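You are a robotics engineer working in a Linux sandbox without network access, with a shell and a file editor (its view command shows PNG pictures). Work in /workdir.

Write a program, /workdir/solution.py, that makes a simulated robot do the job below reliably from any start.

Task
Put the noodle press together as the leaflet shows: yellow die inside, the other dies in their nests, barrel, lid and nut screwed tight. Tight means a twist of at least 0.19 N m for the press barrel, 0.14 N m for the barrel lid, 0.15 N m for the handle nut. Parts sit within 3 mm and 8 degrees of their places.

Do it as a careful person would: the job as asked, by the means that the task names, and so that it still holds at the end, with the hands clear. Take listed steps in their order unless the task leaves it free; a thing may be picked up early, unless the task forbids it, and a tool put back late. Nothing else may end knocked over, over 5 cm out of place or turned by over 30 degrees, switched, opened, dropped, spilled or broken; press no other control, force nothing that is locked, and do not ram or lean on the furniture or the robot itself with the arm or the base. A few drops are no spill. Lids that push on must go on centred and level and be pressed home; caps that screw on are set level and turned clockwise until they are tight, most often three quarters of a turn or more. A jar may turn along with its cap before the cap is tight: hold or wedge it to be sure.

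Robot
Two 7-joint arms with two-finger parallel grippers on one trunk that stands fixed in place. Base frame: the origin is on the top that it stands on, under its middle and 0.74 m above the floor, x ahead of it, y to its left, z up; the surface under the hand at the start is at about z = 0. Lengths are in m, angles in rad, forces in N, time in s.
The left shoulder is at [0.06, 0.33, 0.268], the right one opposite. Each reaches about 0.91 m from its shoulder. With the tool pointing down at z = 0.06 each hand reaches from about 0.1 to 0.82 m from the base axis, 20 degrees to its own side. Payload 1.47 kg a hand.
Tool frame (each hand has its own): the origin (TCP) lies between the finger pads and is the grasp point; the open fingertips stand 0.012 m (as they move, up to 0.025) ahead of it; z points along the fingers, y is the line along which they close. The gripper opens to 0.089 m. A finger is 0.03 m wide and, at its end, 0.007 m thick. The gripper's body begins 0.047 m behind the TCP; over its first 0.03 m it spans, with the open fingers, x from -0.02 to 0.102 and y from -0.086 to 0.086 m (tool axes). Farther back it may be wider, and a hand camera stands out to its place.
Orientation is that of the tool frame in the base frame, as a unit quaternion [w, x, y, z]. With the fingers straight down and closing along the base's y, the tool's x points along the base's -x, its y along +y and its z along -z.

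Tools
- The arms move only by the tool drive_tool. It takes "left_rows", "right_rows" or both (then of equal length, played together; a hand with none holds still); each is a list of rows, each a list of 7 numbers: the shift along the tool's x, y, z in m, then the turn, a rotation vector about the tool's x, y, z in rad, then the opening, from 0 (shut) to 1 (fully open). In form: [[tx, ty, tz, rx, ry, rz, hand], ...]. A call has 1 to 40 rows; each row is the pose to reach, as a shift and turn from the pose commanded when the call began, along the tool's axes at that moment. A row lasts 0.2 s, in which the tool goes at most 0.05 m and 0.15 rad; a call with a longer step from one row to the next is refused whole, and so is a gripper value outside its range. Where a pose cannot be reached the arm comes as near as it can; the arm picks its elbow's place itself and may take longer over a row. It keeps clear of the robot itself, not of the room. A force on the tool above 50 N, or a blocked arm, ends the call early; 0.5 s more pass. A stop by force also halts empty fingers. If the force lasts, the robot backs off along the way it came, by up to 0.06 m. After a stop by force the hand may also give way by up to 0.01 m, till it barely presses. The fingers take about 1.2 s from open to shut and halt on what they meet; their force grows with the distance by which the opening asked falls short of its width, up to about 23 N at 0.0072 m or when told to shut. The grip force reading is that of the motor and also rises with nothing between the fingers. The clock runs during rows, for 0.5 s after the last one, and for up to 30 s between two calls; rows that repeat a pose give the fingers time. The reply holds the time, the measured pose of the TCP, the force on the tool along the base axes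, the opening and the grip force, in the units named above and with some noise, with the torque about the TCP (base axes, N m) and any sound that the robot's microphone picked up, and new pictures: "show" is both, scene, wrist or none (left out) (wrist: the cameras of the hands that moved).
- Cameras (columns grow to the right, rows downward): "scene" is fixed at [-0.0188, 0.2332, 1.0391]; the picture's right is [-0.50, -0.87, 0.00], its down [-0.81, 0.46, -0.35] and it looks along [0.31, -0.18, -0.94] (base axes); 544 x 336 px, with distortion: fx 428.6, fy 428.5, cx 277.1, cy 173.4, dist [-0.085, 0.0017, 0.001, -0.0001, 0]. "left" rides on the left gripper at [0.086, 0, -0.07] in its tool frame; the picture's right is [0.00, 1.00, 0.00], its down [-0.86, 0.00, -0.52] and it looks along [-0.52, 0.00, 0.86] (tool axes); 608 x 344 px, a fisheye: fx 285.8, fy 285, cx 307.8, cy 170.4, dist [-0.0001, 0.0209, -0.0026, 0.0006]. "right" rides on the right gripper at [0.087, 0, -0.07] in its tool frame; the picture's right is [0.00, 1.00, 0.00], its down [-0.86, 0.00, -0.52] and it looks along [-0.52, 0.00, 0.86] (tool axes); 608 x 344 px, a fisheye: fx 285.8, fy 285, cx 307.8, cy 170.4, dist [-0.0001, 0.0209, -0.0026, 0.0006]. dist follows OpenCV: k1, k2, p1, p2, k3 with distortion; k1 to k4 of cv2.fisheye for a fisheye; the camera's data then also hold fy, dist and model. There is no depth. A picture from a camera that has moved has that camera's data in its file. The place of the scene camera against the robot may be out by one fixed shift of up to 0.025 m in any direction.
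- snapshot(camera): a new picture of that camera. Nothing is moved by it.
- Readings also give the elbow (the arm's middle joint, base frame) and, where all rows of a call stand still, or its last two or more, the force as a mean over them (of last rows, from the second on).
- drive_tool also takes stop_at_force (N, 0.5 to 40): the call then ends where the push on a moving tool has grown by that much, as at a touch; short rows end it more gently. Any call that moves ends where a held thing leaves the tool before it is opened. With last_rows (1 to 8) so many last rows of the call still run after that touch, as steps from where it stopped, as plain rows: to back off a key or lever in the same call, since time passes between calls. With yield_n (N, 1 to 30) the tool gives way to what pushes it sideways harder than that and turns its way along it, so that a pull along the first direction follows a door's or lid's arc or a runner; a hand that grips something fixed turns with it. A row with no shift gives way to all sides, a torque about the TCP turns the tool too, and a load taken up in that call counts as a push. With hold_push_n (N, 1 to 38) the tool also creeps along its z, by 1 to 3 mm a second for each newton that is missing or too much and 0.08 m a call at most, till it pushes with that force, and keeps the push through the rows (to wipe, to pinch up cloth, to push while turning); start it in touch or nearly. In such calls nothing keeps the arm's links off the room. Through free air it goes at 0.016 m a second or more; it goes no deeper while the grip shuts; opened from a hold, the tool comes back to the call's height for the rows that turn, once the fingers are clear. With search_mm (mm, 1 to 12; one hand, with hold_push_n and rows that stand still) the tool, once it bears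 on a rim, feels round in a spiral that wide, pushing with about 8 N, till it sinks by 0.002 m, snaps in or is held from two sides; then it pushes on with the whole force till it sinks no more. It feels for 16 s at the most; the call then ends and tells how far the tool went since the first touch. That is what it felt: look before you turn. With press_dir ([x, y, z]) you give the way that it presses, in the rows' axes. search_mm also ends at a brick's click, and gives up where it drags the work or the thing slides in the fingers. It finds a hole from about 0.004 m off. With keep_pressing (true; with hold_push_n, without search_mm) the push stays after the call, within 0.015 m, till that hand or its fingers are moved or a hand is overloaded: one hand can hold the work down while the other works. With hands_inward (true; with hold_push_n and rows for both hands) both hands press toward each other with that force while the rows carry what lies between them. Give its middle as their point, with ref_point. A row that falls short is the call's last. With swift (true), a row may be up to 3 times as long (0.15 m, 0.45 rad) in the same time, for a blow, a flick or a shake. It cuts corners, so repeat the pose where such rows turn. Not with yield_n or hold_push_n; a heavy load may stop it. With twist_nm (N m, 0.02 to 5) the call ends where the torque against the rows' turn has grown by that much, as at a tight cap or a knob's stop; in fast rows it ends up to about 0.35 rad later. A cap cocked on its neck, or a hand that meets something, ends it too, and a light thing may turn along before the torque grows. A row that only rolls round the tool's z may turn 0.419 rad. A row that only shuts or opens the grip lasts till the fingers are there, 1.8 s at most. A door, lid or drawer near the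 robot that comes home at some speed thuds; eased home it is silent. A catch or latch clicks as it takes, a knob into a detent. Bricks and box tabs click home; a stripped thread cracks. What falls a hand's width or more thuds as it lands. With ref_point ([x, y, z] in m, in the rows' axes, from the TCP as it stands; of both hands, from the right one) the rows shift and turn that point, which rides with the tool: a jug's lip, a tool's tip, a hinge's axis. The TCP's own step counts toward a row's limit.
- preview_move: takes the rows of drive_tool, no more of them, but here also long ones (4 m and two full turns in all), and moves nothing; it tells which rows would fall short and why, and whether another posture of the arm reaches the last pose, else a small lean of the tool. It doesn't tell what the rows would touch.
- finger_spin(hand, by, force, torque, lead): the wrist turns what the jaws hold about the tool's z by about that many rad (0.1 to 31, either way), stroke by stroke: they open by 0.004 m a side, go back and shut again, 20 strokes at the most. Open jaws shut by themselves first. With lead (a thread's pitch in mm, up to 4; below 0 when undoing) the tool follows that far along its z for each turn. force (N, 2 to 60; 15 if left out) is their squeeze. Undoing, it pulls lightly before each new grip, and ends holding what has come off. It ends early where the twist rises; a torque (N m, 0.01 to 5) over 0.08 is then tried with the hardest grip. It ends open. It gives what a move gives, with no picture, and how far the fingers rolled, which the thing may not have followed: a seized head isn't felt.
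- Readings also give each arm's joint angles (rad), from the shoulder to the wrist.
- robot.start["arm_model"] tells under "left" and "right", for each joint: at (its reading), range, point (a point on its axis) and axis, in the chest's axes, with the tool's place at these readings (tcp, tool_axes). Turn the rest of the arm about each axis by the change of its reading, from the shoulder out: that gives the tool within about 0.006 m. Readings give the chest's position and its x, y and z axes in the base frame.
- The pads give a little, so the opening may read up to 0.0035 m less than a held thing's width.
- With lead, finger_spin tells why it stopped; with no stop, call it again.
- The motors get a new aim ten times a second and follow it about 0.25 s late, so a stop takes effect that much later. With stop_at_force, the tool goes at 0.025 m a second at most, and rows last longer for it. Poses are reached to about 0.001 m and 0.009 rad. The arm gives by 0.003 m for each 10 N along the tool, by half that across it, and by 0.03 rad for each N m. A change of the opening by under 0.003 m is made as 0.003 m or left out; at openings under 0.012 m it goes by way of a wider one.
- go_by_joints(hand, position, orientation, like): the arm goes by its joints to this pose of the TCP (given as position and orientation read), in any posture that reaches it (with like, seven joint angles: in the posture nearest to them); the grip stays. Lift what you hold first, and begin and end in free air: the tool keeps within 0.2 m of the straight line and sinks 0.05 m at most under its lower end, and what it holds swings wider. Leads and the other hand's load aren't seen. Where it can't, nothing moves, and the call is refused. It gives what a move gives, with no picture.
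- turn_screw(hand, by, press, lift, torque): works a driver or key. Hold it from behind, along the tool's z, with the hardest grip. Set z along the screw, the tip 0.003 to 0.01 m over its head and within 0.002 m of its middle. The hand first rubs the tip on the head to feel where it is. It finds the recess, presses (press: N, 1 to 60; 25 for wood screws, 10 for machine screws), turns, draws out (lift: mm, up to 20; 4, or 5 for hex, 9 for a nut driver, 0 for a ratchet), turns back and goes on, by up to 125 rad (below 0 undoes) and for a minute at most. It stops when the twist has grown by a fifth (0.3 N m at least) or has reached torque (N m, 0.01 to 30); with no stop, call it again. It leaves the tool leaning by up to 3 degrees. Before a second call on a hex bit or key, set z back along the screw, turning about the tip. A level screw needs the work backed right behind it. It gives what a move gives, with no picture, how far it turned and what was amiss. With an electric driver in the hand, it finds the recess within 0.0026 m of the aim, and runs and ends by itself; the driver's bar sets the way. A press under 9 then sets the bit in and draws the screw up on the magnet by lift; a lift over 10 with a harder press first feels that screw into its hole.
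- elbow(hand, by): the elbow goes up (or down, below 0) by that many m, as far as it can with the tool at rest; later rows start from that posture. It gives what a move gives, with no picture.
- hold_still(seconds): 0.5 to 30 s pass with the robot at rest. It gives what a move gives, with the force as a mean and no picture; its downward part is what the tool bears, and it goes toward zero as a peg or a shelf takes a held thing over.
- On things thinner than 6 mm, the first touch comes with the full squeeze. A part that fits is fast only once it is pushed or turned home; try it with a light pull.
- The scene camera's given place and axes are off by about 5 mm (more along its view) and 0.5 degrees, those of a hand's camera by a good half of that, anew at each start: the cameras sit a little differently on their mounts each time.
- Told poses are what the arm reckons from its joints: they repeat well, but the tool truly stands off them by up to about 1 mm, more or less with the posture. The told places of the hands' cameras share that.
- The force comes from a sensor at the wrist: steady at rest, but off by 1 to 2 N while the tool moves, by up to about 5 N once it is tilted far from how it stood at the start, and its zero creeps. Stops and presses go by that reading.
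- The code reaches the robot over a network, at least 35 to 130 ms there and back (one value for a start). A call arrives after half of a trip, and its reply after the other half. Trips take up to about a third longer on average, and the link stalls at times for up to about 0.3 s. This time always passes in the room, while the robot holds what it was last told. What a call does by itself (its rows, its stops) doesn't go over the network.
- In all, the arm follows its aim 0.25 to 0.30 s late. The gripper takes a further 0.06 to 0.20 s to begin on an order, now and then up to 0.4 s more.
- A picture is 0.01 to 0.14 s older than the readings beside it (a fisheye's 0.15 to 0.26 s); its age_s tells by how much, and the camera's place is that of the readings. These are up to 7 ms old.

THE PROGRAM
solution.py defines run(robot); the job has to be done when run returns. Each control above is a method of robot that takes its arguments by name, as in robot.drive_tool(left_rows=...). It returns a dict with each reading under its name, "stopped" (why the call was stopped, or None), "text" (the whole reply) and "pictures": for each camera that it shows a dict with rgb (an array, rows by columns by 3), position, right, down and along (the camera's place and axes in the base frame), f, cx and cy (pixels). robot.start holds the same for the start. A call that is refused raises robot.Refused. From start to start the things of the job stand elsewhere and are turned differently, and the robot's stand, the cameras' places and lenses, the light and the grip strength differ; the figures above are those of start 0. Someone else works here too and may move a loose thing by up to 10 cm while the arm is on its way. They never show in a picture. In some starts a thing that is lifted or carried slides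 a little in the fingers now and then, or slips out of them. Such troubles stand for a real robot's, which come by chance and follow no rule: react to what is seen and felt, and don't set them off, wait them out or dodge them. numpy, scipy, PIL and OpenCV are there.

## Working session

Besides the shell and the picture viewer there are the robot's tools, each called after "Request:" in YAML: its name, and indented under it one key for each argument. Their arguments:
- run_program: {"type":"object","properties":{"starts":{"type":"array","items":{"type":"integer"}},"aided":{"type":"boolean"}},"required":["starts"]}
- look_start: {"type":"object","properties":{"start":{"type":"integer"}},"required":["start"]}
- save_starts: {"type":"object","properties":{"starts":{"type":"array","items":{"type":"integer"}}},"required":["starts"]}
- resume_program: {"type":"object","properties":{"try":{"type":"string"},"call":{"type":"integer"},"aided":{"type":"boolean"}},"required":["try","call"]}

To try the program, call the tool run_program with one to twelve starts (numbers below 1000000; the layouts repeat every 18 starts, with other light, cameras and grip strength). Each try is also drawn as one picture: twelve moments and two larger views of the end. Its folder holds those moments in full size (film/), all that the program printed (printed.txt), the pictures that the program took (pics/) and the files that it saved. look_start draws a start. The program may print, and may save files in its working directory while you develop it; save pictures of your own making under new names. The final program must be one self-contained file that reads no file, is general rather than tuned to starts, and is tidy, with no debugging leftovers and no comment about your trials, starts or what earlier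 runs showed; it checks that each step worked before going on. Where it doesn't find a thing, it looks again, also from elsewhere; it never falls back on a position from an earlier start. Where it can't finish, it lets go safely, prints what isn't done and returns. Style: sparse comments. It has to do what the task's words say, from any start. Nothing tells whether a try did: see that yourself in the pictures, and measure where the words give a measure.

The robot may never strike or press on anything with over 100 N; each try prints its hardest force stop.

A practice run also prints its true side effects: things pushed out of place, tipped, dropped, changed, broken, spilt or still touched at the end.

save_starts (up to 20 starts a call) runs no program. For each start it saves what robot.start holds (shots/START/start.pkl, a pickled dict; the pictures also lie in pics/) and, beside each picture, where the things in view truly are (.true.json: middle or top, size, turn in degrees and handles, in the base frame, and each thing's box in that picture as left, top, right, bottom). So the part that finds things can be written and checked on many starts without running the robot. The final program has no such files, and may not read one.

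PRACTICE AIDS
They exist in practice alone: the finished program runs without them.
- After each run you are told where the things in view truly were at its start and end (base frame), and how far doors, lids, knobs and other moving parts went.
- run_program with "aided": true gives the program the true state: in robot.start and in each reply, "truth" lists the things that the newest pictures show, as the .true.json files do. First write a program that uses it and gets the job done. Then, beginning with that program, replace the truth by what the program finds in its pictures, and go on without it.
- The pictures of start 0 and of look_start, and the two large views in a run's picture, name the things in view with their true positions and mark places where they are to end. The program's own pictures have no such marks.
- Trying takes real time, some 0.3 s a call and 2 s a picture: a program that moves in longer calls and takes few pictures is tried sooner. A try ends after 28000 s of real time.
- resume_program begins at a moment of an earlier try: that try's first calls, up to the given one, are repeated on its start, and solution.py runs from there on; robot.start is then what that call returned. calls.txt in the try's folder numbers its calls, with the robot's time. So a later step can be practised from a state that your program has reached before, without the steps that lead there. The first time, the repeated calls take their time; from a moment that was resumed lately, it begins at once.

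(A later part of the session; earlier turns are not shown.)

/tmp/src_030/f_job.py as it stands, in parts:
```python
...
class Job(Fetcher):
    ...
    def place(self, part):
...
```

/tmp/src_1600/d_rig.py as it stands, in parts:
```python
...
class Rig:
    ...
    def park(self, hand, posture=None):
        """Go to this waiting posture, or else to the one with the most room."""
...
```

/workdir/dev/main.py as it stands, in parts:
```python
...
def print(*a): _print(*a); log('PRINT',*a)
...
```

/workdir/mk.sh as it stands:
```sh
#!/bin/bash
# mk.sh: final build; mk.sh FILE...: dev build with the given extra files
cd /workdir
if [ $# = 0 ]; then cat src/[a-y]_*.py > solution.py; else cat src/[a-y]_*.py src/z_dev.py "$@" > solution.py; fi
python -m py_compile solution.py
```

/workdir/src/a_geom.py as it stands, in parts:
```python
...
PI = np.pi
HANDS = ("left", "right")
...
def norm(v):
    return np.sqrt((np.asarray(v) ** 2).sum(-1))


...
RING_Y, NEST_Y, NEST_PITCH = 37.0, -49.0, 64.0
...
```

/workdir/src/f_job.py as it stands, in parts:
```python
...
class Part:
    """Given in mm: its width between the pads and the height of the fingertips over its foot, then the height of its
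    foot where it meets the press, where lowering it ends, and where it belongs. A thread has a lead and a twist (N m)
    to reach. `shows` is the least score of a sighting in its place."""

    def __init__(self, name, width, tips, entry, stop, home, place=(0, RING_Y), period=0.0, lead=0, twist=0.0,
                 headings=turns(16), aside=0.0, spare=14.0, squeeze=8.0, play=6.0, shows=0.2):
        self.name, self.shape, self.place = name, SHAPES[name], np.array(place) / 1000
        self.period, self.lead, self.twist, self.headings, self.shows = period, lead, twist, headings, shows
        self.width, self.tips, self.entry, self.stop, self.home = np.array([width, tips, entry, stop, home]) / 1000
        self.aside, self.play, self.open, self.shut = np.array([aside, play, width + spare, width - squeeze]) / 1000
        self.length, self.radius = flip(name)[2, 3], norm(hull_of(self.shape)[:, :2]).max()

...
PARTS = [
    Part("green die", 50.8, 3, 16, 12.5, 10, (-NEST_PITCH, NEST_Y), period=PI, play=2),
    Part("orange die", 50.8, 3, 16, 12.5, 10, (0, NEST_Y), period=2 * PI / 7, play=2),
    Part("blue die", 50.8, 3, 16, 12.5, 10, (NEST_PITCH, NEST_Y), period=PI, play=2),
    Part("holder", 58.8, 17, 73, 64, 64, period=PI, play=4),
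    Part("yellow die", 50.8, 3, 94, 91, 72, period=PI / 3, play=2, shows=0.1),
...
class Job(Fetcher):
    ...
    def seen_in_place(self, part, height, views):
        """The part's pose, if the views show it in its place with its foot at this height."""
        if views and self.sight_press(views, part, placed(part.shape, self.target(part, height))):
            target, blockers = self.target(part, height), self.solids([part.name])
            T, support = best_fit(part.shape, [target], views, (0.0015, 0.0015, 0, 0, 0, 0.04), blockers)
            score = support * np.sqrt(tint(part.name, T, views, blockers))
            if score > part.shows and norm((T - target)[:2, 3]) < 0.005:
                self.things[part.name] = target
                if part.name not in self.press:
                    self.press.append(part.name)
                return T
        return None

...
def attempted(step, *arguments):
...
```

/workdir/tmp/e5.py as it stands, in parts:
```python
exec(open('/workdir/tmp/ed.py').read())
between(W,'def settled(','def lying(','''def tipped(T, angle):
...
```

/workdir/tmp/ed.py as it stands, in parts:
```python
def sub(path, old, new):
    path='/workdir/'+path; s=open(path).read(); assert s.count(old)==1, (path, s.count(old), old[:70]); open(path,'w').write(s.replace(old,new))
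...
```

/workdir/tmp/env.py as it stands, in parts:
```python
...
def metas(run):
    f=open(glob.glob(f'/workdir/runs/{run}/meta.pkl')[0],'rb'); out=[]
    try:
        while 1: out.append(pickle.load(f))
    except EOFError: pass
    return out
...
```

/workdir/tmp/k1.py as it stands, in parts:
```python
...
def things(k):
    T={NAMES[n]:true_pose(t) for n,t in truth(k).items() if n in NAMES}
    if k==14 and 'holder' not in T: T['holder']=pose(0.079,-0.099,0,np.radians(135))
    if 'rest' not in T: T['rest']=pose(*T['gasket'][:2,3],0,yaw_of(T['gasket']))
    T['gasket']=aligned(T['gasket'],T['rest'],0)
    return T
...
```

```bash
cd /workdir; cat rs.sh; cat dev/resume.py 2>/dev/null; ls dev; cat sl.sh; grep -h "^CHECK" runs/04[2-8]_*/log.txt | python -c "
import sys,re,collections,numpy as np
D=collections.defaultdict(list)
for l in sys.stdin:
    m=re.match(r'CHECK (.*?) (err=|s=).*s=([\d.]+) off \[(.*?), (.*?)\]',l)
    if m: D[m[1]].append((float(m[3]),np.hypot(float(m[4]),float(m[5]))))
for n,a in D.items():
    a=np.array(a); g=a[a[:,0]>0.16]; print(n,len(a),len(g),np.percentile(g[:,1],[50,90,97,100]).round(1))
"; sed -n 1,183p src/e_scene.py
```

```text
#!/bin/bash
# rs.sh RUN CALL BODYFILE : build a resume harness from the last note at or before CALL
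cd /workdir; python - "$@" <<'P' > /tmp/rs_data.py
import sys; RUN,call=sys.argv[1],int(sys.argv[2]); exec(open('/workdir/tmp/env.py').read())
M=metas(RUN); m=[m for m in M if m['n']<=call][-1]; st=pickle.load(open(f'runs/{RUN}/views.pkl','rb'))
L=lambda d:{n:np.round(T,6).tolist() for n,T in d.items()}
print(f"# {m['meta']} at {m['n']}"); print('ARM=',st['arm_model']); print('THINGS=',L(m['things'])); print('THINGS0=',L(M[0]['things'])); print('MOUNTS=',L(m['mounts'])); print('PRESS=',m['press'])
print('HANDLED=',sorted({x['meta'][6:] for x in M if x['n']<=call and x['meta'].startswith('sight ')}))
P
head -1 /tmp/rs_data.py; ./mk.sh dev/main.py /tmp/rs_data.py dev/rs.py $3
drop.py
main.py
rs.py
shift.py
slip.py
upset.py
wall.py
#!/bin/bash
grep -E "^(=====|DROP|SEARCH|PRINT|PUT|PICK|GOT${2:+|$2})" runs/$1/log.txt | grep -v CRASH | sed -e 's/, /,/g' -e 's/ \+/ /g' -e 's/ False$//' -e 's/ z=-\?0.0\/0 tilt=0.0\/0//' | cut -c1-100
green die 30 30 [2.1 2.7 3.4 3.5]
orange die 31 30 [1.1 1.7 2.3 3.3]
blue die 32 30 [1.7 2.6 2.9 3. ]
holder 30 30 [0.7 1.2 1.4 1.4]
yellow die 32 23 [0.8 2.6 5.5 6.5]
gasket 34 33 [1.2 4.7 5.6 6. ]
barrel 104 92 [0.8 1.8 4.2 7.6]
plunger 29 29 [0.9 1.5 1.7 2.2]
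lid 88 88 [0.5 1.2 1.5 1.9]
buffer ring 31 30 [0.5 1.3 2.1 5.1]
handle 29 29 [0.5 0.9 1.4 1.5]
nut 87 87 [0.5 1.2 1.8 2.1]


# ---------------------------------------------------------------- knowing where things are

WHOLE_TABLE = (0.33, 0), (0.6, 0.9)
FAINT_SIGHT, PLAIN_SIGHT, CLEAR_SIGHT, SURE_SIGHT = 0.18, 0.3, 0.36, 0.45


class Scene(Rig):
    """A rig that looks for the things and keeps track of them."""

    def __init__(self, robot):
        super().__init__(robot)
        self.press, self.press_lost = ["stand"], False
        self.handled, self.tried, self.spread = set(), [], None

    def find(self, names, views, region=WHOLE_TABLE, neighbours=()):
        """Note where these views show the named things, lying as they were laid out; gives those not seen.
        Their neighbours may have moved too, but not far."""
        sought = [*names, *neighbours]
        taken = self.solids(sought + ["rest"] * ("gasket" in sought)) + self.walls
        found = {name: T for name, T in Plan(views, *region).find(sought, taken).items()
                 if name in names or norm(middle_of(name, T) - middle_of(name, self.things[name])) < 0.13}
        self.things.update(found)
        if "gasket" in found:
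            x, y = found["gasket"][:2, 3]
            guesses, close = [pose(x, y, 0, yaw) for yaw in turns(32)[:16]], best_views(views, np.array([x, y, 0.01]))
            rest = best_fit(SHAPES["rest"], guesses, close, ON_TABLE, self.solids(["rest"]))[0]
            self.things.update(rest=rest, gasket=aligned(found["gasket"], rest, 0))
        return [name for name in names if name not in found]

    def views_from(self, stations, hands=HANDS):
        """A picture from each station that an arm can reach; a station lists tool poses, any of which will do."""
        best = {}
        for hand in hands:
            for spot in self.spots(hand, np.concatenate(stations), np.zeros(3), self.load(hand)):
                station = spot.index // len(stations[0])
                best[station] = min(spot, best.get(station, spot), key=lambda s: s.cost)
        views = []
        for hand in hands:
            for station in sorted(k for k in best if best[k].hand == hand):
                try:
                    self.go(best[station])
                    views.append(self.look(hand))
                except Trouble as trouble:
                    print("a viewpoint was left out:", trouble)
        return views

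    def views_round(self, point, heights, hands=HANDS):
        """Pictures of one place, from as many sides as there are heights."""
        return self.views_from([[downward((*point[:2], z), side + turn) for turn in (0, -0.4, 0.4)]
                                for side, z in zip(turns(len(heights)), heights)], hands)

    def views_of_table(self, rows):
        """Pictures from rows (distance before the leaflet, places along the table, heading, lean)."""
        return self.views_from([[self.things["leaflet"] @ downward((along, -before - shift, 0.33), heading, lean)
                                 for shift in (0, -0.05, 0.05)]
                                for before, places, heading, lean in rows for along in places])

    def note_wall(self, views):
        """The leaflet stands with its back to the wall."""
        self.walls = []
        if self.find(["leaflet"], views):
            return False
        self.walls = placed(BEHIND_LEAFLET, self.things["leaflet"])
        self.choose_parks()
        return True

    def find_wall(self):
        """Until the wall is known, the hands only rise, draw in and turn on the spot."""
        views = [self.view(hand) for hand in HANDS]
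        for turn in (0, 0.7, -1.4):
            for hand in HANDS:
                self.jaws(hand, 0)
                tool = self.aim[hand]
                inward = self.arms[hand].base - tool[:2, 3]
                shift = np.r_[inward * max(1 - 0.36 / norm(inward), 0), max(0.36 - tool[2, 3], 0)]
                self.line(hand, shifted(tool, shift) @ pose(yaw=turn))
                views.append(self.look(hand))
            if self.note_wall(views):
                return views
        raise Trouble("the leaflet is not to be seen")

    def calibrate(self, hand, tries=3):
        """Correct a camera's mount from pictures of the stand; gives those pictures."""
        views = self.views_round(self.things["stand"][:3, 3], (0.18, 0.25, 0.18, 0.25), [hand])
        if len(views) > 1:
            self.things["stand"], support = fit_mount(SHAPES["stand"], self.things["stand"], views)
            if support < SURE_SIGHT and tries > 1:
                self.find_press()
                return self.calibrate(hand, tries - 1)
        return views

    def sweeps(self):
        """Pictures of the whole table, then of its borders."""
        places = np.array([-0.42, -0.14, 0.14, 0.42])
        yield self.views_of_table([(0.3, places, 0, 0.35), (0.3, places[::-1], PI, 0.35),
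                                   (0.3, (-0.2, 0.2), -PI / 2, 0.2)])
        yield self.views_of_table([(0.15, 1.4 * places, PI / 2, 0.3), (0.5, 1.4 * places[::-1], -PI / 2, 0.4),
                                   (0.7, places, 0, 0.4)])

    def survey(self, names):
        views = self.find_wall()
        for more in self.sweeps():
            views += more
            if "stand" not in self.things and not self.find(["stand"], views):
                close = self.calibrate("right") + self.calibrate("left")
                views += close
                for name, own in (("stand", close or views), ("leaflet", views)):
                    self.things[name] = fit(SHAPES[name], self.things[name], own, ON_TABLE)[0]
            if "stand" in self.things and not self.find([name for name in names if name not in self.things], views):
                break
        if "stand" not in self.things:
            raise Trouble("the stand is not to be seen")
        for name in names:
            if name not in self.things:
                self.find_fallen(name, views, WHOLE_TABLE)
        self.spread = Delaunay([T[:2, 3] for T in self.things.values()] + [arm.base for arm in self.arms.values()])

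    def find_moved(self, name, views, region):
        """Whether the views show a thing as it was laid out."""
        centre, half = region
        near = {thing for thing, T in self.things.items() if (np.abs(T[:2, 3] - centre) + 0.1 < half).all()}
        neighbours = near - {name, "leaflet", "rest", *self.press, *self.handled}
        return not self.find([name], views, region, sorted(neighbours))

    def find_fallen(self, name, views, region):
        """Whether the views show a part in any attitude; the likeliest places get a close look."""
        bearers, bounds = self.solids([name, "leaflet"]), placed(SHAPES["leaflet"], self.things["leaflet"]) + self.walls
        top = max(heights_of(built, self.things[built]).max() for built in self.press)
        best, visited = (FAINT_SIGHT, None), []
        for hint, T in Plan(views, *region).fallen(name, bearers, bounds, {0, 0.015, 0.07, round(top, 3)}):
            place = middle_of(name, T)
            if best[0] > min(CLEAR_SIGHT, 2.5 * hint) or len(visited) > 3:
                break
            if any(norm(place - seen) < 0.015 for seen in visited):
                continue
            visited.append(place)
            close = self.views_round(place, (max(heights_of(name, T).max() + 0.11, TRAVEL_HEIGHT),) * 4)
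            if len(close) > 1:
                score, T = free_fit(name, T, close, bearers + bounds)
                score *= 0.8 ** sum(norm(place - tried) < 0.02 for tried in self.tried)
                if score > best[0]:
                    best = score, patterned(name, T if right_way_up(name, T, close) else T @ flip(name), close)
        T = best[1]
        if T is not None:
            level = heights_of(name, T).min() < 0.004 and abs(wrap(tilt_of(T), PI / 2)) < 0.1
            self.things[name] = settled(name, T, middle_of(name, T)) if level else T
        return T is not None

    def find_again(self, name, finders, views=()):
        """Look for a thing in these views of where it was, and then everywhere."""
        if views and any(finder(name, views, (self.things[name][:2, 3], (0.3, 0.3))) for finder in finders):
            return
        views = list(views)
        for more in self.sweeps():
            views += more
            if any(finder(name, views, WHOLE_TABLE) for finder in finders):
                return
        raise Trouble(f"the {name} is not to be seen")

    def find_press(self):
        """Find the stand anew, and with it what has been built on it."""
        before, self.press_lost = self.things["stand"], False
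        views = self.views_round(before[:3, 3], (0.33,) * 4)
        built = {name: self.things.pop(name) for name in self.press[1:]}
        try:
            self.find_again("stand", [self.find_moved], views)
        finally:
            self.things.update({name: self.things["stand"] @ inverse(before) @ T for name, T in built.items()})

    def free_places(self, name, near, radius):
        """Points on the table with room for a thing, the nearest first."""
        points = np.dstack(np.meshgrid(np.arange(0.16, 0.6, 0.03), np.arange(-0.6, 0.6, 0.03), 0.005)).reshape(-1, 3)
        room = distance(self.solids([name]) + self.walls, points) - radius
        reach = np.min([norm(points[:, :2] - arm.base) for arm in self.arms.values()], 0)
        cost = norm(points - near) + 0.4 * np.exp(-room / 0.04) + 2 * np.maximum(0.33 - reach, 0)
        usable = (room > 0.02) & (reach > 0.22) & (self.spread.find_simplex(points[:, :2]) >= 0)
        places = []
        for point in points[usable][np.argsort(cost[usable])]:
            if all(norm(point[:2] - place) > 0.08 for place in places):
                places.append(point[:2])
        return places
```

```bash
cd /workdir; cat dev/shift.py; cat dev/rs.py; cat tmp/ed.py; cat > /tmp/e.py <<'E'
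exec(open('/workdir/tmp/ed.py').read())
sub(F,'''    to reach. `shows` is the least score of a sighting in its place."""''','''    to reach. A sighting in its place scores at least `shows`, and lies at most `off` aside."""''')
sub(F,'''play=6.0, shows=0.2):''','''play=6.0, shows=0.2, off=5.0):''')
sub(F,'''        self.aside, self.play, self.open, self.shut = np.array([aside, play, width + spare, width - squeeze]) / 1000
''','''        self.aside, self.play, self.off = np.array([aside, play, off]) / 1000
        self.open, self.shut = np.array([width + spare, width - squeeze]) / 1000
''')
sub(F,'''(-NEST_PITCH, NEST_Y), period=PI, play=2)''','''(-NEST_PITCH, NEST_Y), period=PI, play=2, off=3)''')
sub(F,'''period=2 * PI / 7, play=2)''','''period=2 * PI / 7, play=2, off=3)''')
sub(F,'''(NEST_PITCH, NEST_Y), period=PI, play=2)''','''(NEST_PITCH, NEST_Y), period=PI, play=2, off=3)''')
sub(F,'''norm((T - target)[:2, 3]) < 0.005:''','''norm((T - target)[:2, 3]) < part.off:''')
E
python /tmp/e.py; cat > dev/rim.py <<'E'

del PARTS[3:]
_Dev=Dev
class Dev(_Dev):
    def survey(s,names): return super().survey(names+['holder','yellow die','gasket','barrel','plunger','lid','buffer ring','handle','nut'])
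    def insert(s,h,p):
        if s.attempt: return super().insert(h,p)
        old=p.place; a=np.random.default_rng(int(1e4*abs(s.things['stand'][0,3]))+len(p.name)).uniform(0,2*PI)
        sp=s.sight_press
        def spoil(*k):
            r=sp(*k); p.place=old+0.0036*np.array([np.cos(a),np.sin(a)]); return r
        s.sight_press=spoil
        try: return super().insert(h,p)
        finally: p.place=old; del s.sight_press
E
./mk.sh dev/main.py dev/rim.py
```

```text
class Shift(Dev):
    """test harness: spoils the program's belief of the press's place at some steps"""
    def spoil(s,tag):
        if tag in SPOIL and not s.attempt:
            S=s.things['stand']; a=np.random.default_rng(s.robot.n).uniform(0,7); M=S@pose(0.06*np.cos(a),0.06*np.sin(a),0,0.4)@inverse(S); log('SPOIL',tag)
            for n in s.press: s.things[n]=M@s.things[n]
    def insert(s,h,p): s.spoil(p.name); return super().insert(h,p)
    def tighten(s,p): s.spoil('t'+p.name); return super().tighten(p)
    def find_press(s):
        try: super().find_press()
        finally: log('SEARCH press',s.err('stand',s.things['stand']))
Dev=Shift
SPOIL=('orange die','gasket','tbarrel','buffer ring','nut')

def run(robot):
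    """resume with the things of an earlier dev try"""
    spy=Spy(robot); spy.g=open('meta.pkl','wb'); st=dict(robot.start); st.setdefault('arm_model',ARM); spy.start=st
    s=Dev(spy); s.things={n:np.array(T) for n,T in THINGS.items()}; s.press=list(PRESS)
    for h in HANDS: s.mounts[h][:]=MOUNTS[h]
    s.walls=placed(BEHIND_LEAFLET,s.things['leaflet']); s.choose_parks(); s.handled=set(HANDLED)
    s.spread=Delaunay([np.array(T)[:2,3] for T in THINGS0.values()]+[a.base for a in s.arms.values()])
    P={p.name:p for p in PARTS}
    try: resumed(s,P)
    except Exception: print('CRASH',traceback.format_exc()[-600:])
def sub(path, old, new):
    path='/workdir/'+path; s=open(path).read(); assert s.count(old)==1, (path, s.count(old), old[:70]); open(path,'w').write(s.replace(old,new))
def between(path, a, b, new):
    path='/workdir/'+path; s=open(path).read(); i=s.index(a); j=s.index(b,i+1) if b else len(s); open(path,'w').write(s[:i]+new+s[j:])
A,V,W,D,E,F=('src/'+n+'.py' for n in('a_geom','c_vision','c_wfind','d_rig','e_scene','f_job'))
```

Request:
run_program:
  starts: [1,13,11,12]
  aided: true

```text
start 1: the program ran to its end; ended at 356 s after 152 calls; force stops 0; side effects: none; picture: runs/049_start1/film.png
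truly, at the start (base frame, m): press stand middle [0.375, -0.225, 0.04], turned 82.0 degrees; thin noodle die middle [0.142, -0.035, 0.005], turned -112.0 degrees; flat noodle die middle [0.521, 0.118, 0.005], turned 45.0 degrees; thick noodle die middle [0.476, 0.028, 0.005], turned -89.0 degrees; wide noodle die middle [0.242, 0.018, 0.005], turned -143.0 degrees; die holder middle [0.354, 0.033, 0.015], turned -142.0 degrees; barrel gasket middle [0.332, 0.181, 0.017], turned -85.0 degrees; press plunger middle [0.551, -0.579, 0.066], turned -91.0 degrees; buffer ring middle [0.085, -0.582, 0.006], turned 120.0 degrees; press handle middle [0.332, -0.57, 0.008], turned -45.0 degrees; press barrel middle [0.319, -0.423, 0.028], turned -157.0 degrees; barrel lid middle [0.369, -0.722, 0.009], turned -109.0 degrees; handle nut middle [0.467, -0.429, 0.009], turned -30.0 degrees; leaflet middle [0.636, -0.266, 0.133], turned -91.0 degrees; wooden rest middle [0.332, 0.181, 0.007], turned -85.0 degrees
truly, at the end (base frame, m): press stand middle [0.375, -0.225, 0.04], turned 82.0 degrees; thin noodle die middle [0.142, -0.035, 0.005], turned -112.0 degrees; flat noodle die middle [0.414, -0.295, 0.015], turned 80.0 degrees; thick noodle die middle [0.423, -0.231, 0.015], turned -170.0 degrees; wide noodle die middle [0.432, -0.168, 0.015], turned -98.0 degrees; die holder middle [0.354, 0.033, 0.015], turned -142.0 degrees; barrel gasket middle [0.332, 0.181, 0.017], turned -85.0 degrees; press plunger middle [0.551, -0.579, 0.066], turned -91.0 degrees; buffer ring middle [0.085, -0.582, 0.006], turned 120.0 degrees; press handle middle [0.332, -0.57, 0.008], turned -45.0 degrees; press barrel middle [0.319, -0.423, 0.028], turned -157.0 degrees; barrel lid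 middle [0.369, -0.722, 0.009], turned -109.0 degrees; handle nut middle [0.467, -0.429, 0.009], turned -30.0 degrees
the press is put together

start 13: the program ran to its end; ended at 360 s after 152 calls; force stops 0; side effects: none; picture: runs/049_start13/film.png
truly, at the start (base frame, m): press stand middle [0.41, 0.03, 0.04], turned -71.0 degrees; thin noodle die middle [0.243, 0.147, 0.005], turned 163.0 degrees; flat noodle die middle [0.322, 0.266, 0.005], turned 147.0 degrees; thick noodle die middle [0.236, 0.349, 0.005], turned 43.0 degrees; wide noodle die middle [0.426, 0.21, 0.005], turned 107.0 degrees; die holder middle [0.257, 0.552, 0.015], turned 130.0 degrees; barrel gasket middle [0.448, 0.438, 0.017], turned -113.0 degrees; press plunger middle [0.559, -0.301, 0.066], turned 123.0 degrees; buffer ring middle [0.245, -0.046, 0.006], turned 55.0 degrees; press handle middle [0.437, -0.397, 0.008], turned -97.0 degrees; press barrel middle [0.464, -0.149, 0.028], turned 14.0 degrees; barrel lid middle [0.221, -0.142, 0.009], turned -41.0 degrees; handle nut middle [0.244, -0.234, 0.009], turned -81.0 degrees; leaflet middle [0.658, 0.039, 0.133], turned -91.0 degrees; wooden rest middle [0.448, 0.438, 0.007], turned -113.0 degrees
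truly, at the end (base frame, m): press stand middle [0.41, 0.03, 0.04], turned -71.0 degrees; thin noodle die middle [0.243, 0.147, 0.005], turned 163.0 degrees; flat noodle die middle [0.342, 0.074, 0.015], turned -72.0 degrees; thick noodle die middle [0.363, 0.014, 0.015], turned -174.0 degrees; wide noodle die middle [0.384, -0.044, 0.017], turned 111.0 degrees; press plunger middle [0.559, -0.301, 0.066], turned 123.0 degrees; buffer ring middle [0.245, -0.046, 0.006], turned 55.0 degrees; press handle middle [0.437, -0.397, 0.008], turned -97.0 degrees; press barrel middle [0.464, -0.149, 0.028], turned 14.0 degrees; barrel lid middle [0.221, -0.142, 0.009], turned -41.0 degrees; handle nut middle [0.244, -0.234, 0.009], turned -81.0 degrees
the press is put together

start 11: the program ran to its end; ended at 306 s after 130 calls; force stops 0; side effects: none; picture: runs/049_start11/film.png
truly, at the start (base frame, m): press stand middle [0.401, -0.102, 0.04], turned 4.0 degrees; thin noodle die middle [0.205, -0.043, 0.005], turned 44.0 degrees; flat noodle die middle [0.495, 0.198, 0.005], turned -103.0 degrees; thick noodle die middle [0.526, 0.045, 0.005], turned -101.0 degrees; wide noodle die middle [0.425, 0.106, 0.005], turned -32.0 degrees; die holder middle [0.131, 0.199, 0.015], turned -79.0 degrees; barrel gasket middle [0.259, 0.156, 0.017], turned -106.0 degrees; press plunger middle [0.267, -0.588, 0.066], turned -155.0 degrees; buffer ring middle [0.465, -0.364, 0.006], turned 104.0 degrees; press handle middle [0.269, -0.263, 0.008], turned 16.0 degrees; press barrel middle [0.358, -0.418, 0.028], turned -165.0 degrees; barrel lid middle [0.475, -0.621, 0.009], turned 105.0 degrees; handle nut middle [0.291, -0.494, 0.009],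 turned -80.0 degrees; leaflet middle [0.648, -0.219, 0.133], turned -94.0 degrees; wooden rest middle [0.259, 0.156, 0.007], turned -106.0 degrees
truly, at the end (base frame, m): press stand middle [0.401, -0.102, 0.04], turned 4.0 degrees; thin noodle die middle [0.205, -0.043, 0.005], turned 44.0 degrees; flat noodle die middle [0.34, -0.155, 0.015], turned 3.0 degrees; thick noodle die middle [0.404, -0.151, 0.015], turned 107.0 degrees; wide noodle die middle [0.468, -0.147, 0.015], turned -176.0 degrees; die holder middle [0.131, 0.199, 0.015], turned -79.0 degrees; barrel gasket middle [0.259, 0.156, 0.017], turned -106.0 degrees; press plunger middle [0.267, -0.588, 0.066], turned -155.0 degrees; buffer ring middle [0.465, -0.364, 0.006], turned 104.0 degrees; press handle middle [0.269, -0.263, 0.008], turned 16.0 degrees; press barrel middle [0.358, -0.418, 0.028], turned -165.0 degrees; barrel lid middle [0.475, -0.621, 0.009], turned 105.0 degrees; handle nut middle [0.291, -0.494, 0.009], turned -80.0 degrees
the press is put together

start 12: the program ran to its end; ended at 312 s after 130 calls; force stops 0; side effects: none; picture: runs/049_start12/film.png
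truly, at the start (base frame, m): press stand middle [0.393, -0.198, 0.04], turned 94.0 degrees; thin noodle die middle [0.326, 0.048, 0.005], turned -143.0 degrees; flat noodle die middle [0.446, -0.032, 0.005], turned 132.0 degrees; thick noodle die middle [0.237, -0.042, 0.005], turned 41.0 degrees; wide noodle die middle [0.596, 0.047, 0.005], turned 77.0 degrees; die holder middle [0.149, 0.123, 0.015], turned 167.0 degrees; barrel gasket middle [0.348, 0.153, 0.017], turned -126.0 degrees; press plunger middle [0.327, -0.659, 0.066], turned 63.0 degrees; buffer ring middle [0.51, -0.598, 0.006], turned 28.0 degrees; press handle middle [0.322, -0.446, 0.008], turned -92.0 degrees; press barrel middle [0.454, -0.431, 0.028], turned 34.0 degrees; barrel lid middle [0.221, -0.456, 0.009], turned 121.0 degrees; handle nut middle [0.174, -0.532, 0.009], turned 106.0 degrees; leaflet middle [0.658, -0.247, 0.133], turned -92.0 degrees; wooden rest middle [0.348, 0.153, 0.007], turned -126.0 degrees
truly, at the end (base frame, m): press stand middle [0.393, -0.198, 0.04], turned 94.0 degrees; thin noodle die middle [0.326, 0.048, 0.005], turned -143.0 degrees; flat noodle die middle [0.446, -0.258, 0.015], turned -87.0 degrees; thick noodle die middle [0.441, -0.195, 0.015], turned -163.0 degrees; wide noodle die middle [0.436, -0.131, 0.015], turned 94.0 degrees; die holder middle [0.149, 0.123, 0.015], turned 167.0 degrees; barrel gasket middle [0.348, 0.153, 0.017], turned -126.0 degrees; press plunger middle [0.327, -0.659, 0.066], turned 63.0 degrees; buffer ring middle [0.51, -0.598, 0.006], turned 28.0 degrees; press handle middle [0.322, -0.446, 0.008], turned -92.0 degrees; press barrel middle [0.454, -0.431, 0.028], turned 34.0 degrees; barrel lid middle [0.221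, -0.456, 0.009], turned 121.0 degrees; handle nut middle [0.174, -0.532, 0.009], turned 106.0 degrees
the press is put together
```

```bash
cd /workdir; for k in 1 13 11 12; do echo "## $k"; grep -E "^(=====|--- ag|SEARCH|PRINT|PUT|PICK|CHECK|CLOSE)" runs/049_start$k/log.txt | sed -e 's/, /,/g' -e 's/ \+/ /g' -e 's/err=[^ ]* //' -e 's/yaw=[-0-9./]* //g' | cut -c1-130; done
```

```text
## 1
===== green die call 65 cpu 44
PICK green die right 0.3 lean 0
CHECK green die z=10.0/10 tilt=0.0/0 s=0.74 off [-0.4,0.0] true=[0.414,-0.295,0.015] z=[0.01,0.019] tilt=0
===== orange die call 92 cpu 50
PICK orange die left 0.3 lean 0
CHECK orange die z=10.0/10 tilt=0.0/0 s=0.61 off [0.3,0.5] true=[0.423,-0.231,0.015] z=[0.01,0.019] tilt=0
===== blue die call 117 cpu 57
PICK blue die right 0.4 lean 0
CHECK blue die z=10.0/10 tilt=0.0/0 s=0.70 off [0.0,0.5] true=[0.432,-0.168,0.015] z=[0.01,0.019] tilt=0
PRINT the press is put together
## 13
===== green die call 65 cpu 44
PICK green die right 0.3 lean 0
CHECK green die z=10.0/10 tilt=0.0/0 s=0.71 off [-0.6,0.9] true=[0.342,0.074,0.015] z=[0.01,0.019] tilt=0
===== orange die call 91 cpu 46
PICK orange die right 0.7 lean 22
PUT orange die 0.2 [0.3114 0.2734 0.0347]
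PICK orange die right 0.3 lean 0
CHECK orange die z=10.0/10 tilt=0.0/0 s=0.70 off [-0.6,0.2] true=[0.363,0.014,0.015] z=[0.01,0.019] tilt=0
===== blue die call 127 cpu 63
PICK blue die right 0.3 lean 0
CHECK blue die z=10.0/10 tilt=0.0/6 s=0.67 off [-1.5,1.8] true=[0.384,-0.044,0.017] z=[0.01,0.025] tilt=6
PRINT the press is put together
## 11
===== green die call 63 cpu 42
PICK green die left 0.3 lean 0
CHECK green die z=10.0/10 tilt=0.0/0 s=0.56 off [-0.5,0.3] true=[0.34,-0.155,0.015] z=[0.01,0.019] tilt=0
===== orange die call 84 cpu 44
PICK orange die left 0.3 lean 0
CHECK orange die z=10.0/10 tilt=0.0/0 s=0.70 off [0.4,0.4] true=[0.404,-0.151,0.015] z=[0.01,0.019] tilt=0
===== blue die call 101 cpu 50
PICK blue die right 0.3 lean 0
CHECK blue die z=10.0/10 tilt=0.0/0 s=0.57 off [0.5,-1.1] true=[0.468,-0.147,0.015] z=[0.01,0.019] tilt=0
PRINT the press is put together
## 12
===== green die call 59 cpu 44
PICK green die right 0.3 lean 0
CHECK green die z=10.0/10 tilt=0.0/0 s=0.72 off [0.1,0.3] true=[0.446,-0.258,0.015] z=[0.01,0.019] tilt=0
===== orange die call 82 cpu 47
PICK orange die left 0.4 lean 0
CHECK orange die z=10.0/10 tilt=0.0/0 s=0.63 off [-0.6,0.0] true=[0.441,-0.195,0.015] z=[0.01,0.019] tilt=0
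===== blue die call 106 cpu 54
PICK blue die left 0.3 lean 0
CHECK blue die z=10.0/10 tilt=0.0/0 s=0.70 off [-0.7,0.3] true=[0.436,-0.131,0.015] z=[0.01,0.019] tilt=0
PRINT the press is put together
```

```bash
cd /workdir; grep -n -B4 -A3 "^CHECK blue" runs/049_start13/log.txt | cut -c1-120; cat > /tmp/body.py <<'E'
def resumed(s,P):
    p=P['blue die']; s.doubts,s.tried=[],[]
    for s.attempt in range(1,6):
        if attempted(s.mount,p): break
    for h in HANDS: s.park(h)
E
python - <<'E'
exec(open('/workdir/tmp/env.py').read())
print([(m['meta'],m['n']) for m in metas('049_start13')][-4:])
E
```

```text
185-#144 drive r t=345.6 p=[0.3839, -0.0442, 0.0408] F=[0.0, -0.1, -0.4] w=0.0596 g=0.1 q7=-0.798 Tz=0.0   
186-#145 drive r t=347.3 p=[0.3847, -0.0482, 0.1826] F=[0.0, 0.0, -0.4] w=0.0596 g=0.2 q7=-0.806 Tz=0.01   
187-#146 drive r t=348.2 p=[0.3849, -0.0483, 0.1824] F=[-0.2, -0.2, 0.0] w=0.0596 g=0.1 q7=-0.806 Tz=0.01 {'show': 'wris
188-PRESS err=[1.3, -0.9] z=0.0/0 tilt=0.0/0 yaw=-71/-71 s=0.77 change [-0.3, 0.3] axis [ 0.3855 -0.0473]
189:CHECK blue die err=[-0.0, -1.5] z=10.0/10 tilt=0.0/6 yaw=-69/111 s=0.67 off [-1.5, 1.8] true=[0.384, -0.044, 0.017] 
190-#147 go_by l t=350.1 p=[-0.2459, 0.5851, 0.3877] F=[-0.2, -0.2, 0.2] w=0.0 g=22.8 q7=0.024 Tz=0.01 dq=0.078   
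191-#148 go_by l t=351.7 p=[-0.0504, 0.6604, 0.3883] F=[0.0, -0.3, 0.0] w=0.0 g=22.8 q7=0.017 Tz=0.0 dq=0.039   
192-#149 go_by l t=353.9 p=[0.127, 0.6226, 0.3798] F=[-0.2, -0.4, 0.3] w=0.0 g=22.7 q7=0.019 Tz=0.0 dq=0.040   
[('sight blue die', 130), ('sight blue die', 132), ('grip blue die', 140), ('check blue die', 145)]
```

```bash
cd /workdir; ./rs.sh 049_start13 146 /tmp/body.py
```

```text
# check blue die at 145
```

Request:
resume_program:
  try: "049_start13"
  call: 146
  aided: true

```text
start 13: the program ran to its end; ended at 529 s after 87 calls; force stops 0; side effects: none; picture: runs/050_start13/film.png
truly, at the start (base frame, m): press stand middle [0.41, 0.03, 0.04], turned -71.0 degrees; thin noodle die middle [0.243, 0.147, 0.005], turned 163.0 degrees; flat noodle die middle [0.322, 0.266, 0.005], turned 147.0 degrees; thick noodle die middle [0.236, 0.349, 0.005], turned 43.0 degrees; wide noodle die middle [0.426, 0.21, 0.005], turned 107.0 degrees; die holder middle [0.257, 0.552, 0.015], turned 130.0 degrees; barrel gasket middle [0.448, 0.438, 0.017], turned -113.0 degrees; press plunger middle [0.559, -0.301, 0.066], turned 123.0 degrees; buffer ring middle [0.245, -0.046, 0.006], turned 55.0 degrees; press handle middle [0.437, -0.397, 0.008], turned -97.0 degrees; press barrel middle [0.464, -0.149, 0.028], turned 14.0 degrees; barrel lid middle [0.221, -0.142, 0.009], turned -41.0 degrees; handle nut middle [0.244, -0.234, 0.009], turned -81.0 degrees; leaflet middle [0.658, 0.039, 0.133], turned -91.0 degrees; wooden rest middle [0.448, 0.438, 0.007], turned -113.0 degrees
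truly, at the end (base frame, m): press stand middle [0.41, 0.03, 0.04], turned -71.0 degrees; thin noodle die middle [0.243, 0.147, 0.005], turned 163.0 degrees; flat noodle die middle [0.342, 0.074, 0.015], turned -72.0 degrees; thick noodle die middle [0.363, 0.014, 0.015], turned -174.0 degrees; wide noodle die middle [0.386, -0.047, 0.015], turned 107.0 degrees; press plunger middle [0.559, -0.301, 0.066], turned 123.0 degrees; buffer ring middle [0.245, -0.046, 0.006], turned 55.0 degrees; press handle middle [0.437, -0.397, 0.008], turned -97.0 degrees; press barrel middle [0.464, -0.149, 0.028], turned 14.0 degrees; barrel lid middle [0.221, -0.142, 0.009], turned -41.0 degrees; handle nut middle [0.244, -0.234, 0.009], turned -81.0 degrees
the fingers did not close on the blue die
```

```bash
cd /workdir; grep -E "^(=====|--- ag|SEARCH|PRINT|PUT|PICK|CHECK|CLOSE|SIGHT|GRIP)" runs/050_start13/log.txt | sed -e 's/, /,/g' -e 's/ \+/ /g' -e 's/yaw=[-0-9./]* //g' | cut -c1-130; grep -B9 "^PRINT the fingers" runs/050_start13/log.txt | cut -c1-150
```

```text
--- again blue die call 0 cpu 2
CHECK blue die err=[-0.8,1.0] z=10.0/10 tilt=0.0/6 s=0.31 off [-1.8,3.0] true=[0.384,-0.044,0.017] z=[0.01,0.025] tilt=6
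CLOSE blue die s=0.50 4 [ 0.383 -0.044 0.02 ] tilt 6 up
SEARCH blue die err=[-0.5,0.2] z=16.1/10 tilt=6.2/6 False
PICK blue die left 1.1 lean 6
SIGHT blue die err=[-0.2,-0.0] z=16.1/10 tilt=6.2/6 s=0.77
SIGHT blue die err=[-0.0,-0.3] z=16.1/10 tilt=6.2/6 s=0.63
PRINT the fingers did not close on the blue die
--- again blue die call 66 cpu 22
CHECK blue die err=[-0.7,1.0] z=10.0/10 tilt=0.0/0 s=0.46 off [0.2,0.4] true=[0.386,-0.047,0.015] z=[0.01,0.019] tilt=0
SEARCH blue die err=[-0.9,0.6] z=10.0/10 tilt=0.0/0 True
#60 go_by l t=477.2 p=[0.504, 0.1903, 0.2569] F=[0.1, 0.1, 0.3] w=0.0652 g=0.1 q7=0.035 Tz=-0.01 dq=0.260 like=[0.32, 0.03, -0.01, 1.9, -0.0, 1.29, 0.
#61 go_by l t=479.8 p=[0.3924, -0.0534, 0.1914] F=[0.2, 0.4, 0.1] w=0.0652 g=0.1 q7=0.042 Tz=0.0 dq=0.023   
#62 drive l t=480.6 p=[0.3923, -0.0535, 0.1915] F=[0.3, 0.2, 0.2] w=0.0652 g=0.0 q7=0.042 Tz=0.0 {'show': 'wrist'}  
SIGHT blue die err=[-0.2, -0.0] z=16.1/10 tilt=6.2/6 yaw=-69/111 s=0.77
#63 drive l t=486.0 p=[0.3866, -0.0476, 0.0767] F=[0.3, 0.0, 0.5] w=0.0652 g=0.1 q7=0.047 Tz=0.0 {'stop_at_force': 10}  
#64 drive l t=486.8 p=[0.3868, -0.0476, 0.077] F=[0.2, -0.1, 0.2] w=0.0652 g=0.2 q7=0.047 Tz=0.0 {'show': 'wrist'}  
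SIGHT blue die err=[-0.0, -0.3] z=16.1/10 tilt=6.2/6 yaw=111/111 s=0.63
#65 drive l t=489.2 p=[0.3854, -0.0466, 0.041] F=[0.2, 0.1, 0.5] w=0.0652 g=0.0 q7=0.058 Tz=0.01 {'stop_at_force': 8}  
#66 drive l t=491.7 p=[0.3829, -0.0493, 0.0446] F=[-2.7, -1.9, 1.3] w=0.04 g=3.0 q7=0.058 Tz=-0.01  stopped in row 1 (left hand): the held thing left 
PRINT the fingers did not close on the blue die
```

```bash
cd /workdir; sed -i 's/play=2, off=3)/play=2, off=2.5)/' src/f_job.py; ./mk.sh dev/main.py
```

```text
(no output)
```

Request:
run_program:
  starts: [131,132,133,134,135,136]
  aided: true

```text
start 131: the program ran to its end; ended at 1571 s after 573 calls; force stops 0; side effects: none; picture: runs/051_start131/film.png
truly, at the start (base frame, m): press stand middle [0.332, 0.057, 0.04], turned 174.0 degrees; thin noodle die middle [0.514, 0.279, 0.005], turned 144.0 degrees; flat noodle die middle [0.163, -0.037, 0.005], turned 54.0 degrees; thick noodle die middle [0.397, 0.229, 0.005], turned -102.0 degrees; wide noodle die middle [0.128, 0.139, 0.005], turned 69.0 degrees; die holder middle [0.173, 0.389, 0.015], turned 11.0 degrees; barrel gasket middle [0.419, 0.406, 0.017], turned -94.0 degrees; press plunger middle [0.112, -0.151, 0.066], turned -83.0 degrees; buffer ring middle [0.249, -0.41, 0.006], turned 111.0 degrees; press handle middle [0.417, -0.265, 0.008], turned -46.0 degrees; press barrel middle [0.3, -0.168, 0.028], turned 67.0 degrees; barrel lid middle [0.184, -0.326, 0.009], turned -57.0 degrees; handle nut middle [0.306, -0.279, 0.009], turned -53.0 degrees; leaflet middle [0.608, -0.004, 0.133], turned -89.0 degrees; wooden rest middle [0.419, 0.406, 0.007], turned -94.0 degrees
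truly, at the end (base frame, m): press stand middle [0.332, 0.057, 0.04], turned 174.0 degrees; flat noodle die middle [0.402, 0.098, 0.015], turned -6.0 degrees; thick noodle die middle [0.338, 0.106, 0.015], turned -82.0 degrees; wide noodle die middle [0.275, 0.113, 0.015], turned -6.0 degrees; die holder middle [0.328, 0.02, 0.079], turned 175.0 degrees; press handle middle [0.328, 0.02, 0.195], turned 173.0 degrees; press barrel middle [0.328, 0.02, 0.126], turned -76.0 degrees; barrel lid middle [0.328, 0.02, 0.162], turned 79.0 degrees; handle nut middle [0.328, 0.02, 0.211], turned -83.0 degrees
the press is put together

start 132: the program ran to its end; ended at 1518 s after 554 calls; force stops 0; side effects: none; picture: runs/051_start132/film.png
truly, at the start (base frame, m): press stand middle [0.407, -0.14, 0.04], turned -17.0 degrees; thin noodle die middle [0.368, 0.118, 0.005], turned -178.0 degrees; flat noodle die middle [0.597, 0.255, 0.005], turned 61.0 degrees; thick noodle die middle [0.299, 0.04, 0.005], turned 95.0 degrees; wide noodle die middle [0.374, 0.206, 0.005], turned 52.0 degrees; die holder middle [0.19, 0.117, 0.015], turned 1.0 degrees; barrel gasket middle [0.343, 0.354, 0.017], turned -127.0 degrees; press plunger middle [0.497, -0.398, 0.066], turned 5.0 degrees; buffer ring middle [0.21, -0.191, 0.006], turned -177.0 degrees; press handle middle [0.219, -0.448, 0.008], turned -57.0 degrees; press barrel middle [0.197, -0.12, 0.028], turned 0.0 degrees; barrel lid middle [0.191, -0.267, 0.009], turned 24.0 degrees; handle nut middle [0.41, -0.388, 0.009], turned -13.0 degrees; leaflet middle [0.653, -0.091, 0.133], turned -87.0 degrees
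truly, at the end (base frame, m): press stand middle [0.407, -0.14, 0.04], turned -17.0 degrees; flat noodle die middle [0.331, -0.167, 0.015], turned -19.0 degrees; thick noodle die middle [0.393, -0.186, 0.015], turned -15.0 degrees; wide noodle die middle [0.453, -0.206, 0.015], turned -16.0 degrees; die holder middle [0.418, -0.105, 0.079], turned 163.0 degrees; buffer ring middle [0.418, -0.105, 0.177], turned -84.0 degrees; press handle middle [0.419, -0.106, 0.195], turned -18.0 degrees; press barrel middle [0.418, -0.105, 0.126], turned -126.0 degrees; barrel lid middle [0.418, -0.105, 0.162], turned -144.0 degrees; handle nut middle [0.419, -0.106, 0.211], turned 162.0 degrees
the plunger slipped out
the press is put together

start 133: the program ran to its end; ended at 1424 s after 533 calls; force stops 0; side effects: none; picture: runs/051_start133/film.png
truly, at the start (base frame, m): press stand middle [0.215, 0.014, 0.04], turned 100.0 degrees; thin noodle die middle [0.239, 0.266, 0.005], turned 131.0 degrees; flat noodle die middle [0.36, 0.389, 0.005], turned 78.0 degrees; thick noodle die middle [0.24, 0.557, 0.005], turned 166.0 degrees; wide noodle die middle [0.452, 0.095, 0.005], turned 149.0 degrees; die holder middle [0.43, 0.228, 0.015], turned -151.0 degrees; barrel gasket middle [0.474, 0.513, 0.017], turned -72.0 degrees; press plunger middle [0.328, -0.399, 0.066], turned 173.0 degrees; buffer ring middle [0.174, -0.168, 0.006], turned -12.0 degrees; press handle middle [0.323, -0.209, 0.008], turned -120.0 degrees; press barrel middle [0.42, -0.017, 0.028], turned 154.0 degrees; barrel lid middle [0.51, -0.208, 0.009], turned -124.0 degrees; handle nut middle [0.493, -0.128, 0.009], turned -158.0 degrees; wooden rest middle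 [0.474, 0.513, 0.007], turned -72.0 degrees; leaflet middle [0.641, 0.106, 0.133], turned -94.0 degrees
truly, at the end (base frame, m): press stand middle [0.215, 0.014, 0.04], turned 100.0 degrees; flat noodle die middle [0.275, -0.04, 0.015], turned -79.0 degrees; thick noodle die middle [0.263, 0.023, 0.015], turned 152.0 degrees; wide noodle die middle [0.252, 0.085, 0.015], turned 104.0 degrees; die holder middle [0.179, 0.007, 0.079], turned 98.0 degrees; press handle middle [0.179, 0.006, 0.195], turned -80.0 degrees; press barrel middle [0.179, 0.007, 0.126], turned -45.0 degrees; barrel lid middle [0.179, 0.007, 0.162], turned 159.0 degrees; handle nut middle [0.179, 0.006, 0.211], turned 67.0 degrees
the nut is not where it was
the press is put together

start 134: the program ran to its end; ended at 1432 s after 506 calls; force stops 0; side effects: none; picture: runs/051_start134/film.png
truly, at the start (base frame, m): press stand middle [0.281, 0.013, 0.04], turned 60.0 degrees; thin noodle die middle [0.104, 0.167, 0.005], turned 134.0 degrees; flat noodle die middle [0.342, 0.532, 0.005], turned -151.0 degrees; thick noodle die middle [0.236, 0.272, 0.005], turned 172.0 degrees; wide noodle die middle [0.552, 0.373, 0.005], turned 97.0 degrees; die holder middle [0.232, 0.423, 0.015], turned 163.0 degrees; barrel gasket middle [0.348, 0.331, 0.017], turned -104.0 degrees; press plunger middle [0.387, -0.251, 0.066], turned 173.0 degrees; buffer ring middle [0.189, -0.198, 0.006], turned 172.0 degrees; press handle middle [0.242, -0.34, 0.008], turned 17.0 degrees; press barrel middle [0.473, -0.039, 0.028], turned 111.0 degrees; barrel lid middle [0.398, -0.373, 0.009], turned -1.0 degrees; handle nut middle [0.324, -0.233, 0.009], turned 51.0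 degrees; leaflet middle [0.657, 0.069, 0.133], turned -89.0 degrees; wooden rest middle [0.348, 0.331, 0.007], turned -104.0 degrees
truly, at the end (base frame, m): press stand middle [0.281, 0.013, 0.04], turned 60.0 degrees; flat noodle die middle [0.292, -0.066, 0.015], turned 60.0 degrees; thick noodle die middle [0.323, -0.011, 0.015], turned -145.0 degrees; wide noodle die middle [0.355, 0.044, 0.015], turned -120.0 degrees; die holder middle [0.249, 0.031, 0.079], turned -119.0 degrees; press handle middle [0.248, 0.031, 0.195], turned 61.0 degrees; press barrel middle [0.249, 0.031, 0.126], turned -104.0 degrees; barrel lid middle [0.249, 0.031, 0.162], turned -90.0 degrees; handle nut middle [0.248, 0.031, 0.211], turned -174.0 degrees
the press is put together

start 135: the program ran to its end; ended at 1604 s after 566 calls; force stops 0; side effects: none; picture: runs/051_start135/film.png
truly, at the start (base frame, m): press stand middle [0.385, -0.06, 0.04], turned 43.0 degrees; thin noodle die middle [0.179, 0.111, 0.005], turned 56.0 degrees; flat noodle die middle [0.115, -0.136, 0.005], turned 92.0 degrees; thick noodle die middle [0.206, -0.285, 0.005], turned -80.0 degrees; wide noodle die middle [0.404, -0.245, 0.005], turned -44.0 degrees; die holder middle [0.238, 0.019, 0.015], turned -36.0 degrees; barrel gasket middle [0.157, 0.216, 0.017], turned -30.0 degrees; press plunger middle [0.388, -0.355, 0.066], turned -50.0 degrees; buffer ring middle [0.297, -0.433, 0.006], turned -156.0 degrees; press handle middle [0.551, -0.568, 0.008], turned 38.0 degrees; press barrel middle [0.607, -0.208, 0.028], turned -101.0 degrees; barrel lid middle [0.706, -0.312, 0.009], turned 129.0 degrees; handle nut middle [0.466, -0.284, 0.009],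 turned -67.0 degrees; leaflet middle [0.533, 0.11, 0.133], turned -45.0 degrees
truly, at the end (base frame, m): press stand middle [0.385, -0.06, 0.04], turned 43.0 degrees; flat noodle die middle [0.372, -0.139, 0.015], turned -120.0 degrees; thick noodle die middle [0.418, -0.096, 0.015], turned -11.0 degrees; wide noodle die middle [0.466, -0.053, 0.015], turned 42.0 degrees; die holder middle [0.359, -0.034, 0.079], turned -139.0 degrees; buffer ring middle [0.36, -0.034, 0.177], turned 49.0 degrees; press handle middle [0.36, -0.034, 0.195], turned -137.0 degrees; press barrel middle [0.359, -0.034, 0.126], turned 83.0 degrees; barrel lid middle [0.359, -0.034, 0.162], turned 57.0 degrees; handle nut middle [0.36, -0.034, 0.211], turned -31.0 degrees
the green die slipped out
the blue die is not where it was
the handle slipped out
the press is put together

start 136: the program ran to its end; ended at 1501 s after 528 calls; force stops 0; side effects: none; picture: runs/051_start136/film.png
truly, at the start (base frame, m): press stand middle [0.394, 0.181, 0.04], turned -59.0 degrees; thin noodle die middle [0.499, 0.411, 0.005], turned -86.0 degrees; flat noodle die middle [0.194, 0.224, 0.005], turned -35.0 degrees; thick noodle die middle [0.395, 0.404, 0.005], turned -75.0 degrees; wide noodle die middle [0.285, 0.369, 0.005], turned -57.0 degrees; die holder middle [0.119, 0.465, 0.015], turned 128.0 degrees; barrel gasket middle [0.255, 0.574, 0.017], turned -124.0 degrees; press plunger middle [0.319, -0.165, 0.066], turned 80.0 degrees; buffer ring middle [0.199, 0.155, 0.006], turned 7.0 degrees; press handle middle [0.278, -0.323, 0.008], turned -158.0 degrees; press barrel middle [0.205, 0.06, 0.028], turned 100.0 degrees; barrel lid middle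 [0.327, -0.05, 0.009], turned -69.0 degrees; handle nut middle [0.245, -0.24, 0.009], turned -49.0 degrees; leaflet middle [0.643, 0.109, 0.133], turned -91.0 degrees; wooden rest middle [0.255, 0.574, 0.007], turned -124.0 degrees
truly, at the end (base frame, m): press stand middle [0.394, 0.181, 0.04], turned -59.0 degrees; flat noodle die middle [0.319, 0.21, 0.015], turned 117.0 degrees; thick noodle die middle [0.352, 0.156, 0.015], turned 45.0 degrees; wide noodle die middle [0.384, 0.101, 0.015], turned 123.0 degrees; die holder middle [0.426, 0.2, 0.079], turned 119.0 degrees; buffer ring middle [0.426, 0.199, 0.177], turned 18.0 degrees; press handle middle [0.426, 0.199, 0.195], turned 121.0 degrees; press barrel middle [0.426, 0.2, 0.126], turned -118.0 degrees; barrel lid middle [0.426, 0.2, 0.162], turned 139.0 degrees; handle nut middle [0.426, 0.199, 0.211], turned -115.0 degrees; wooden rest middle [0.256, 0.574, 0.007], turned -124.0 degrees
the yellow die is not where it was
the press is put together
```

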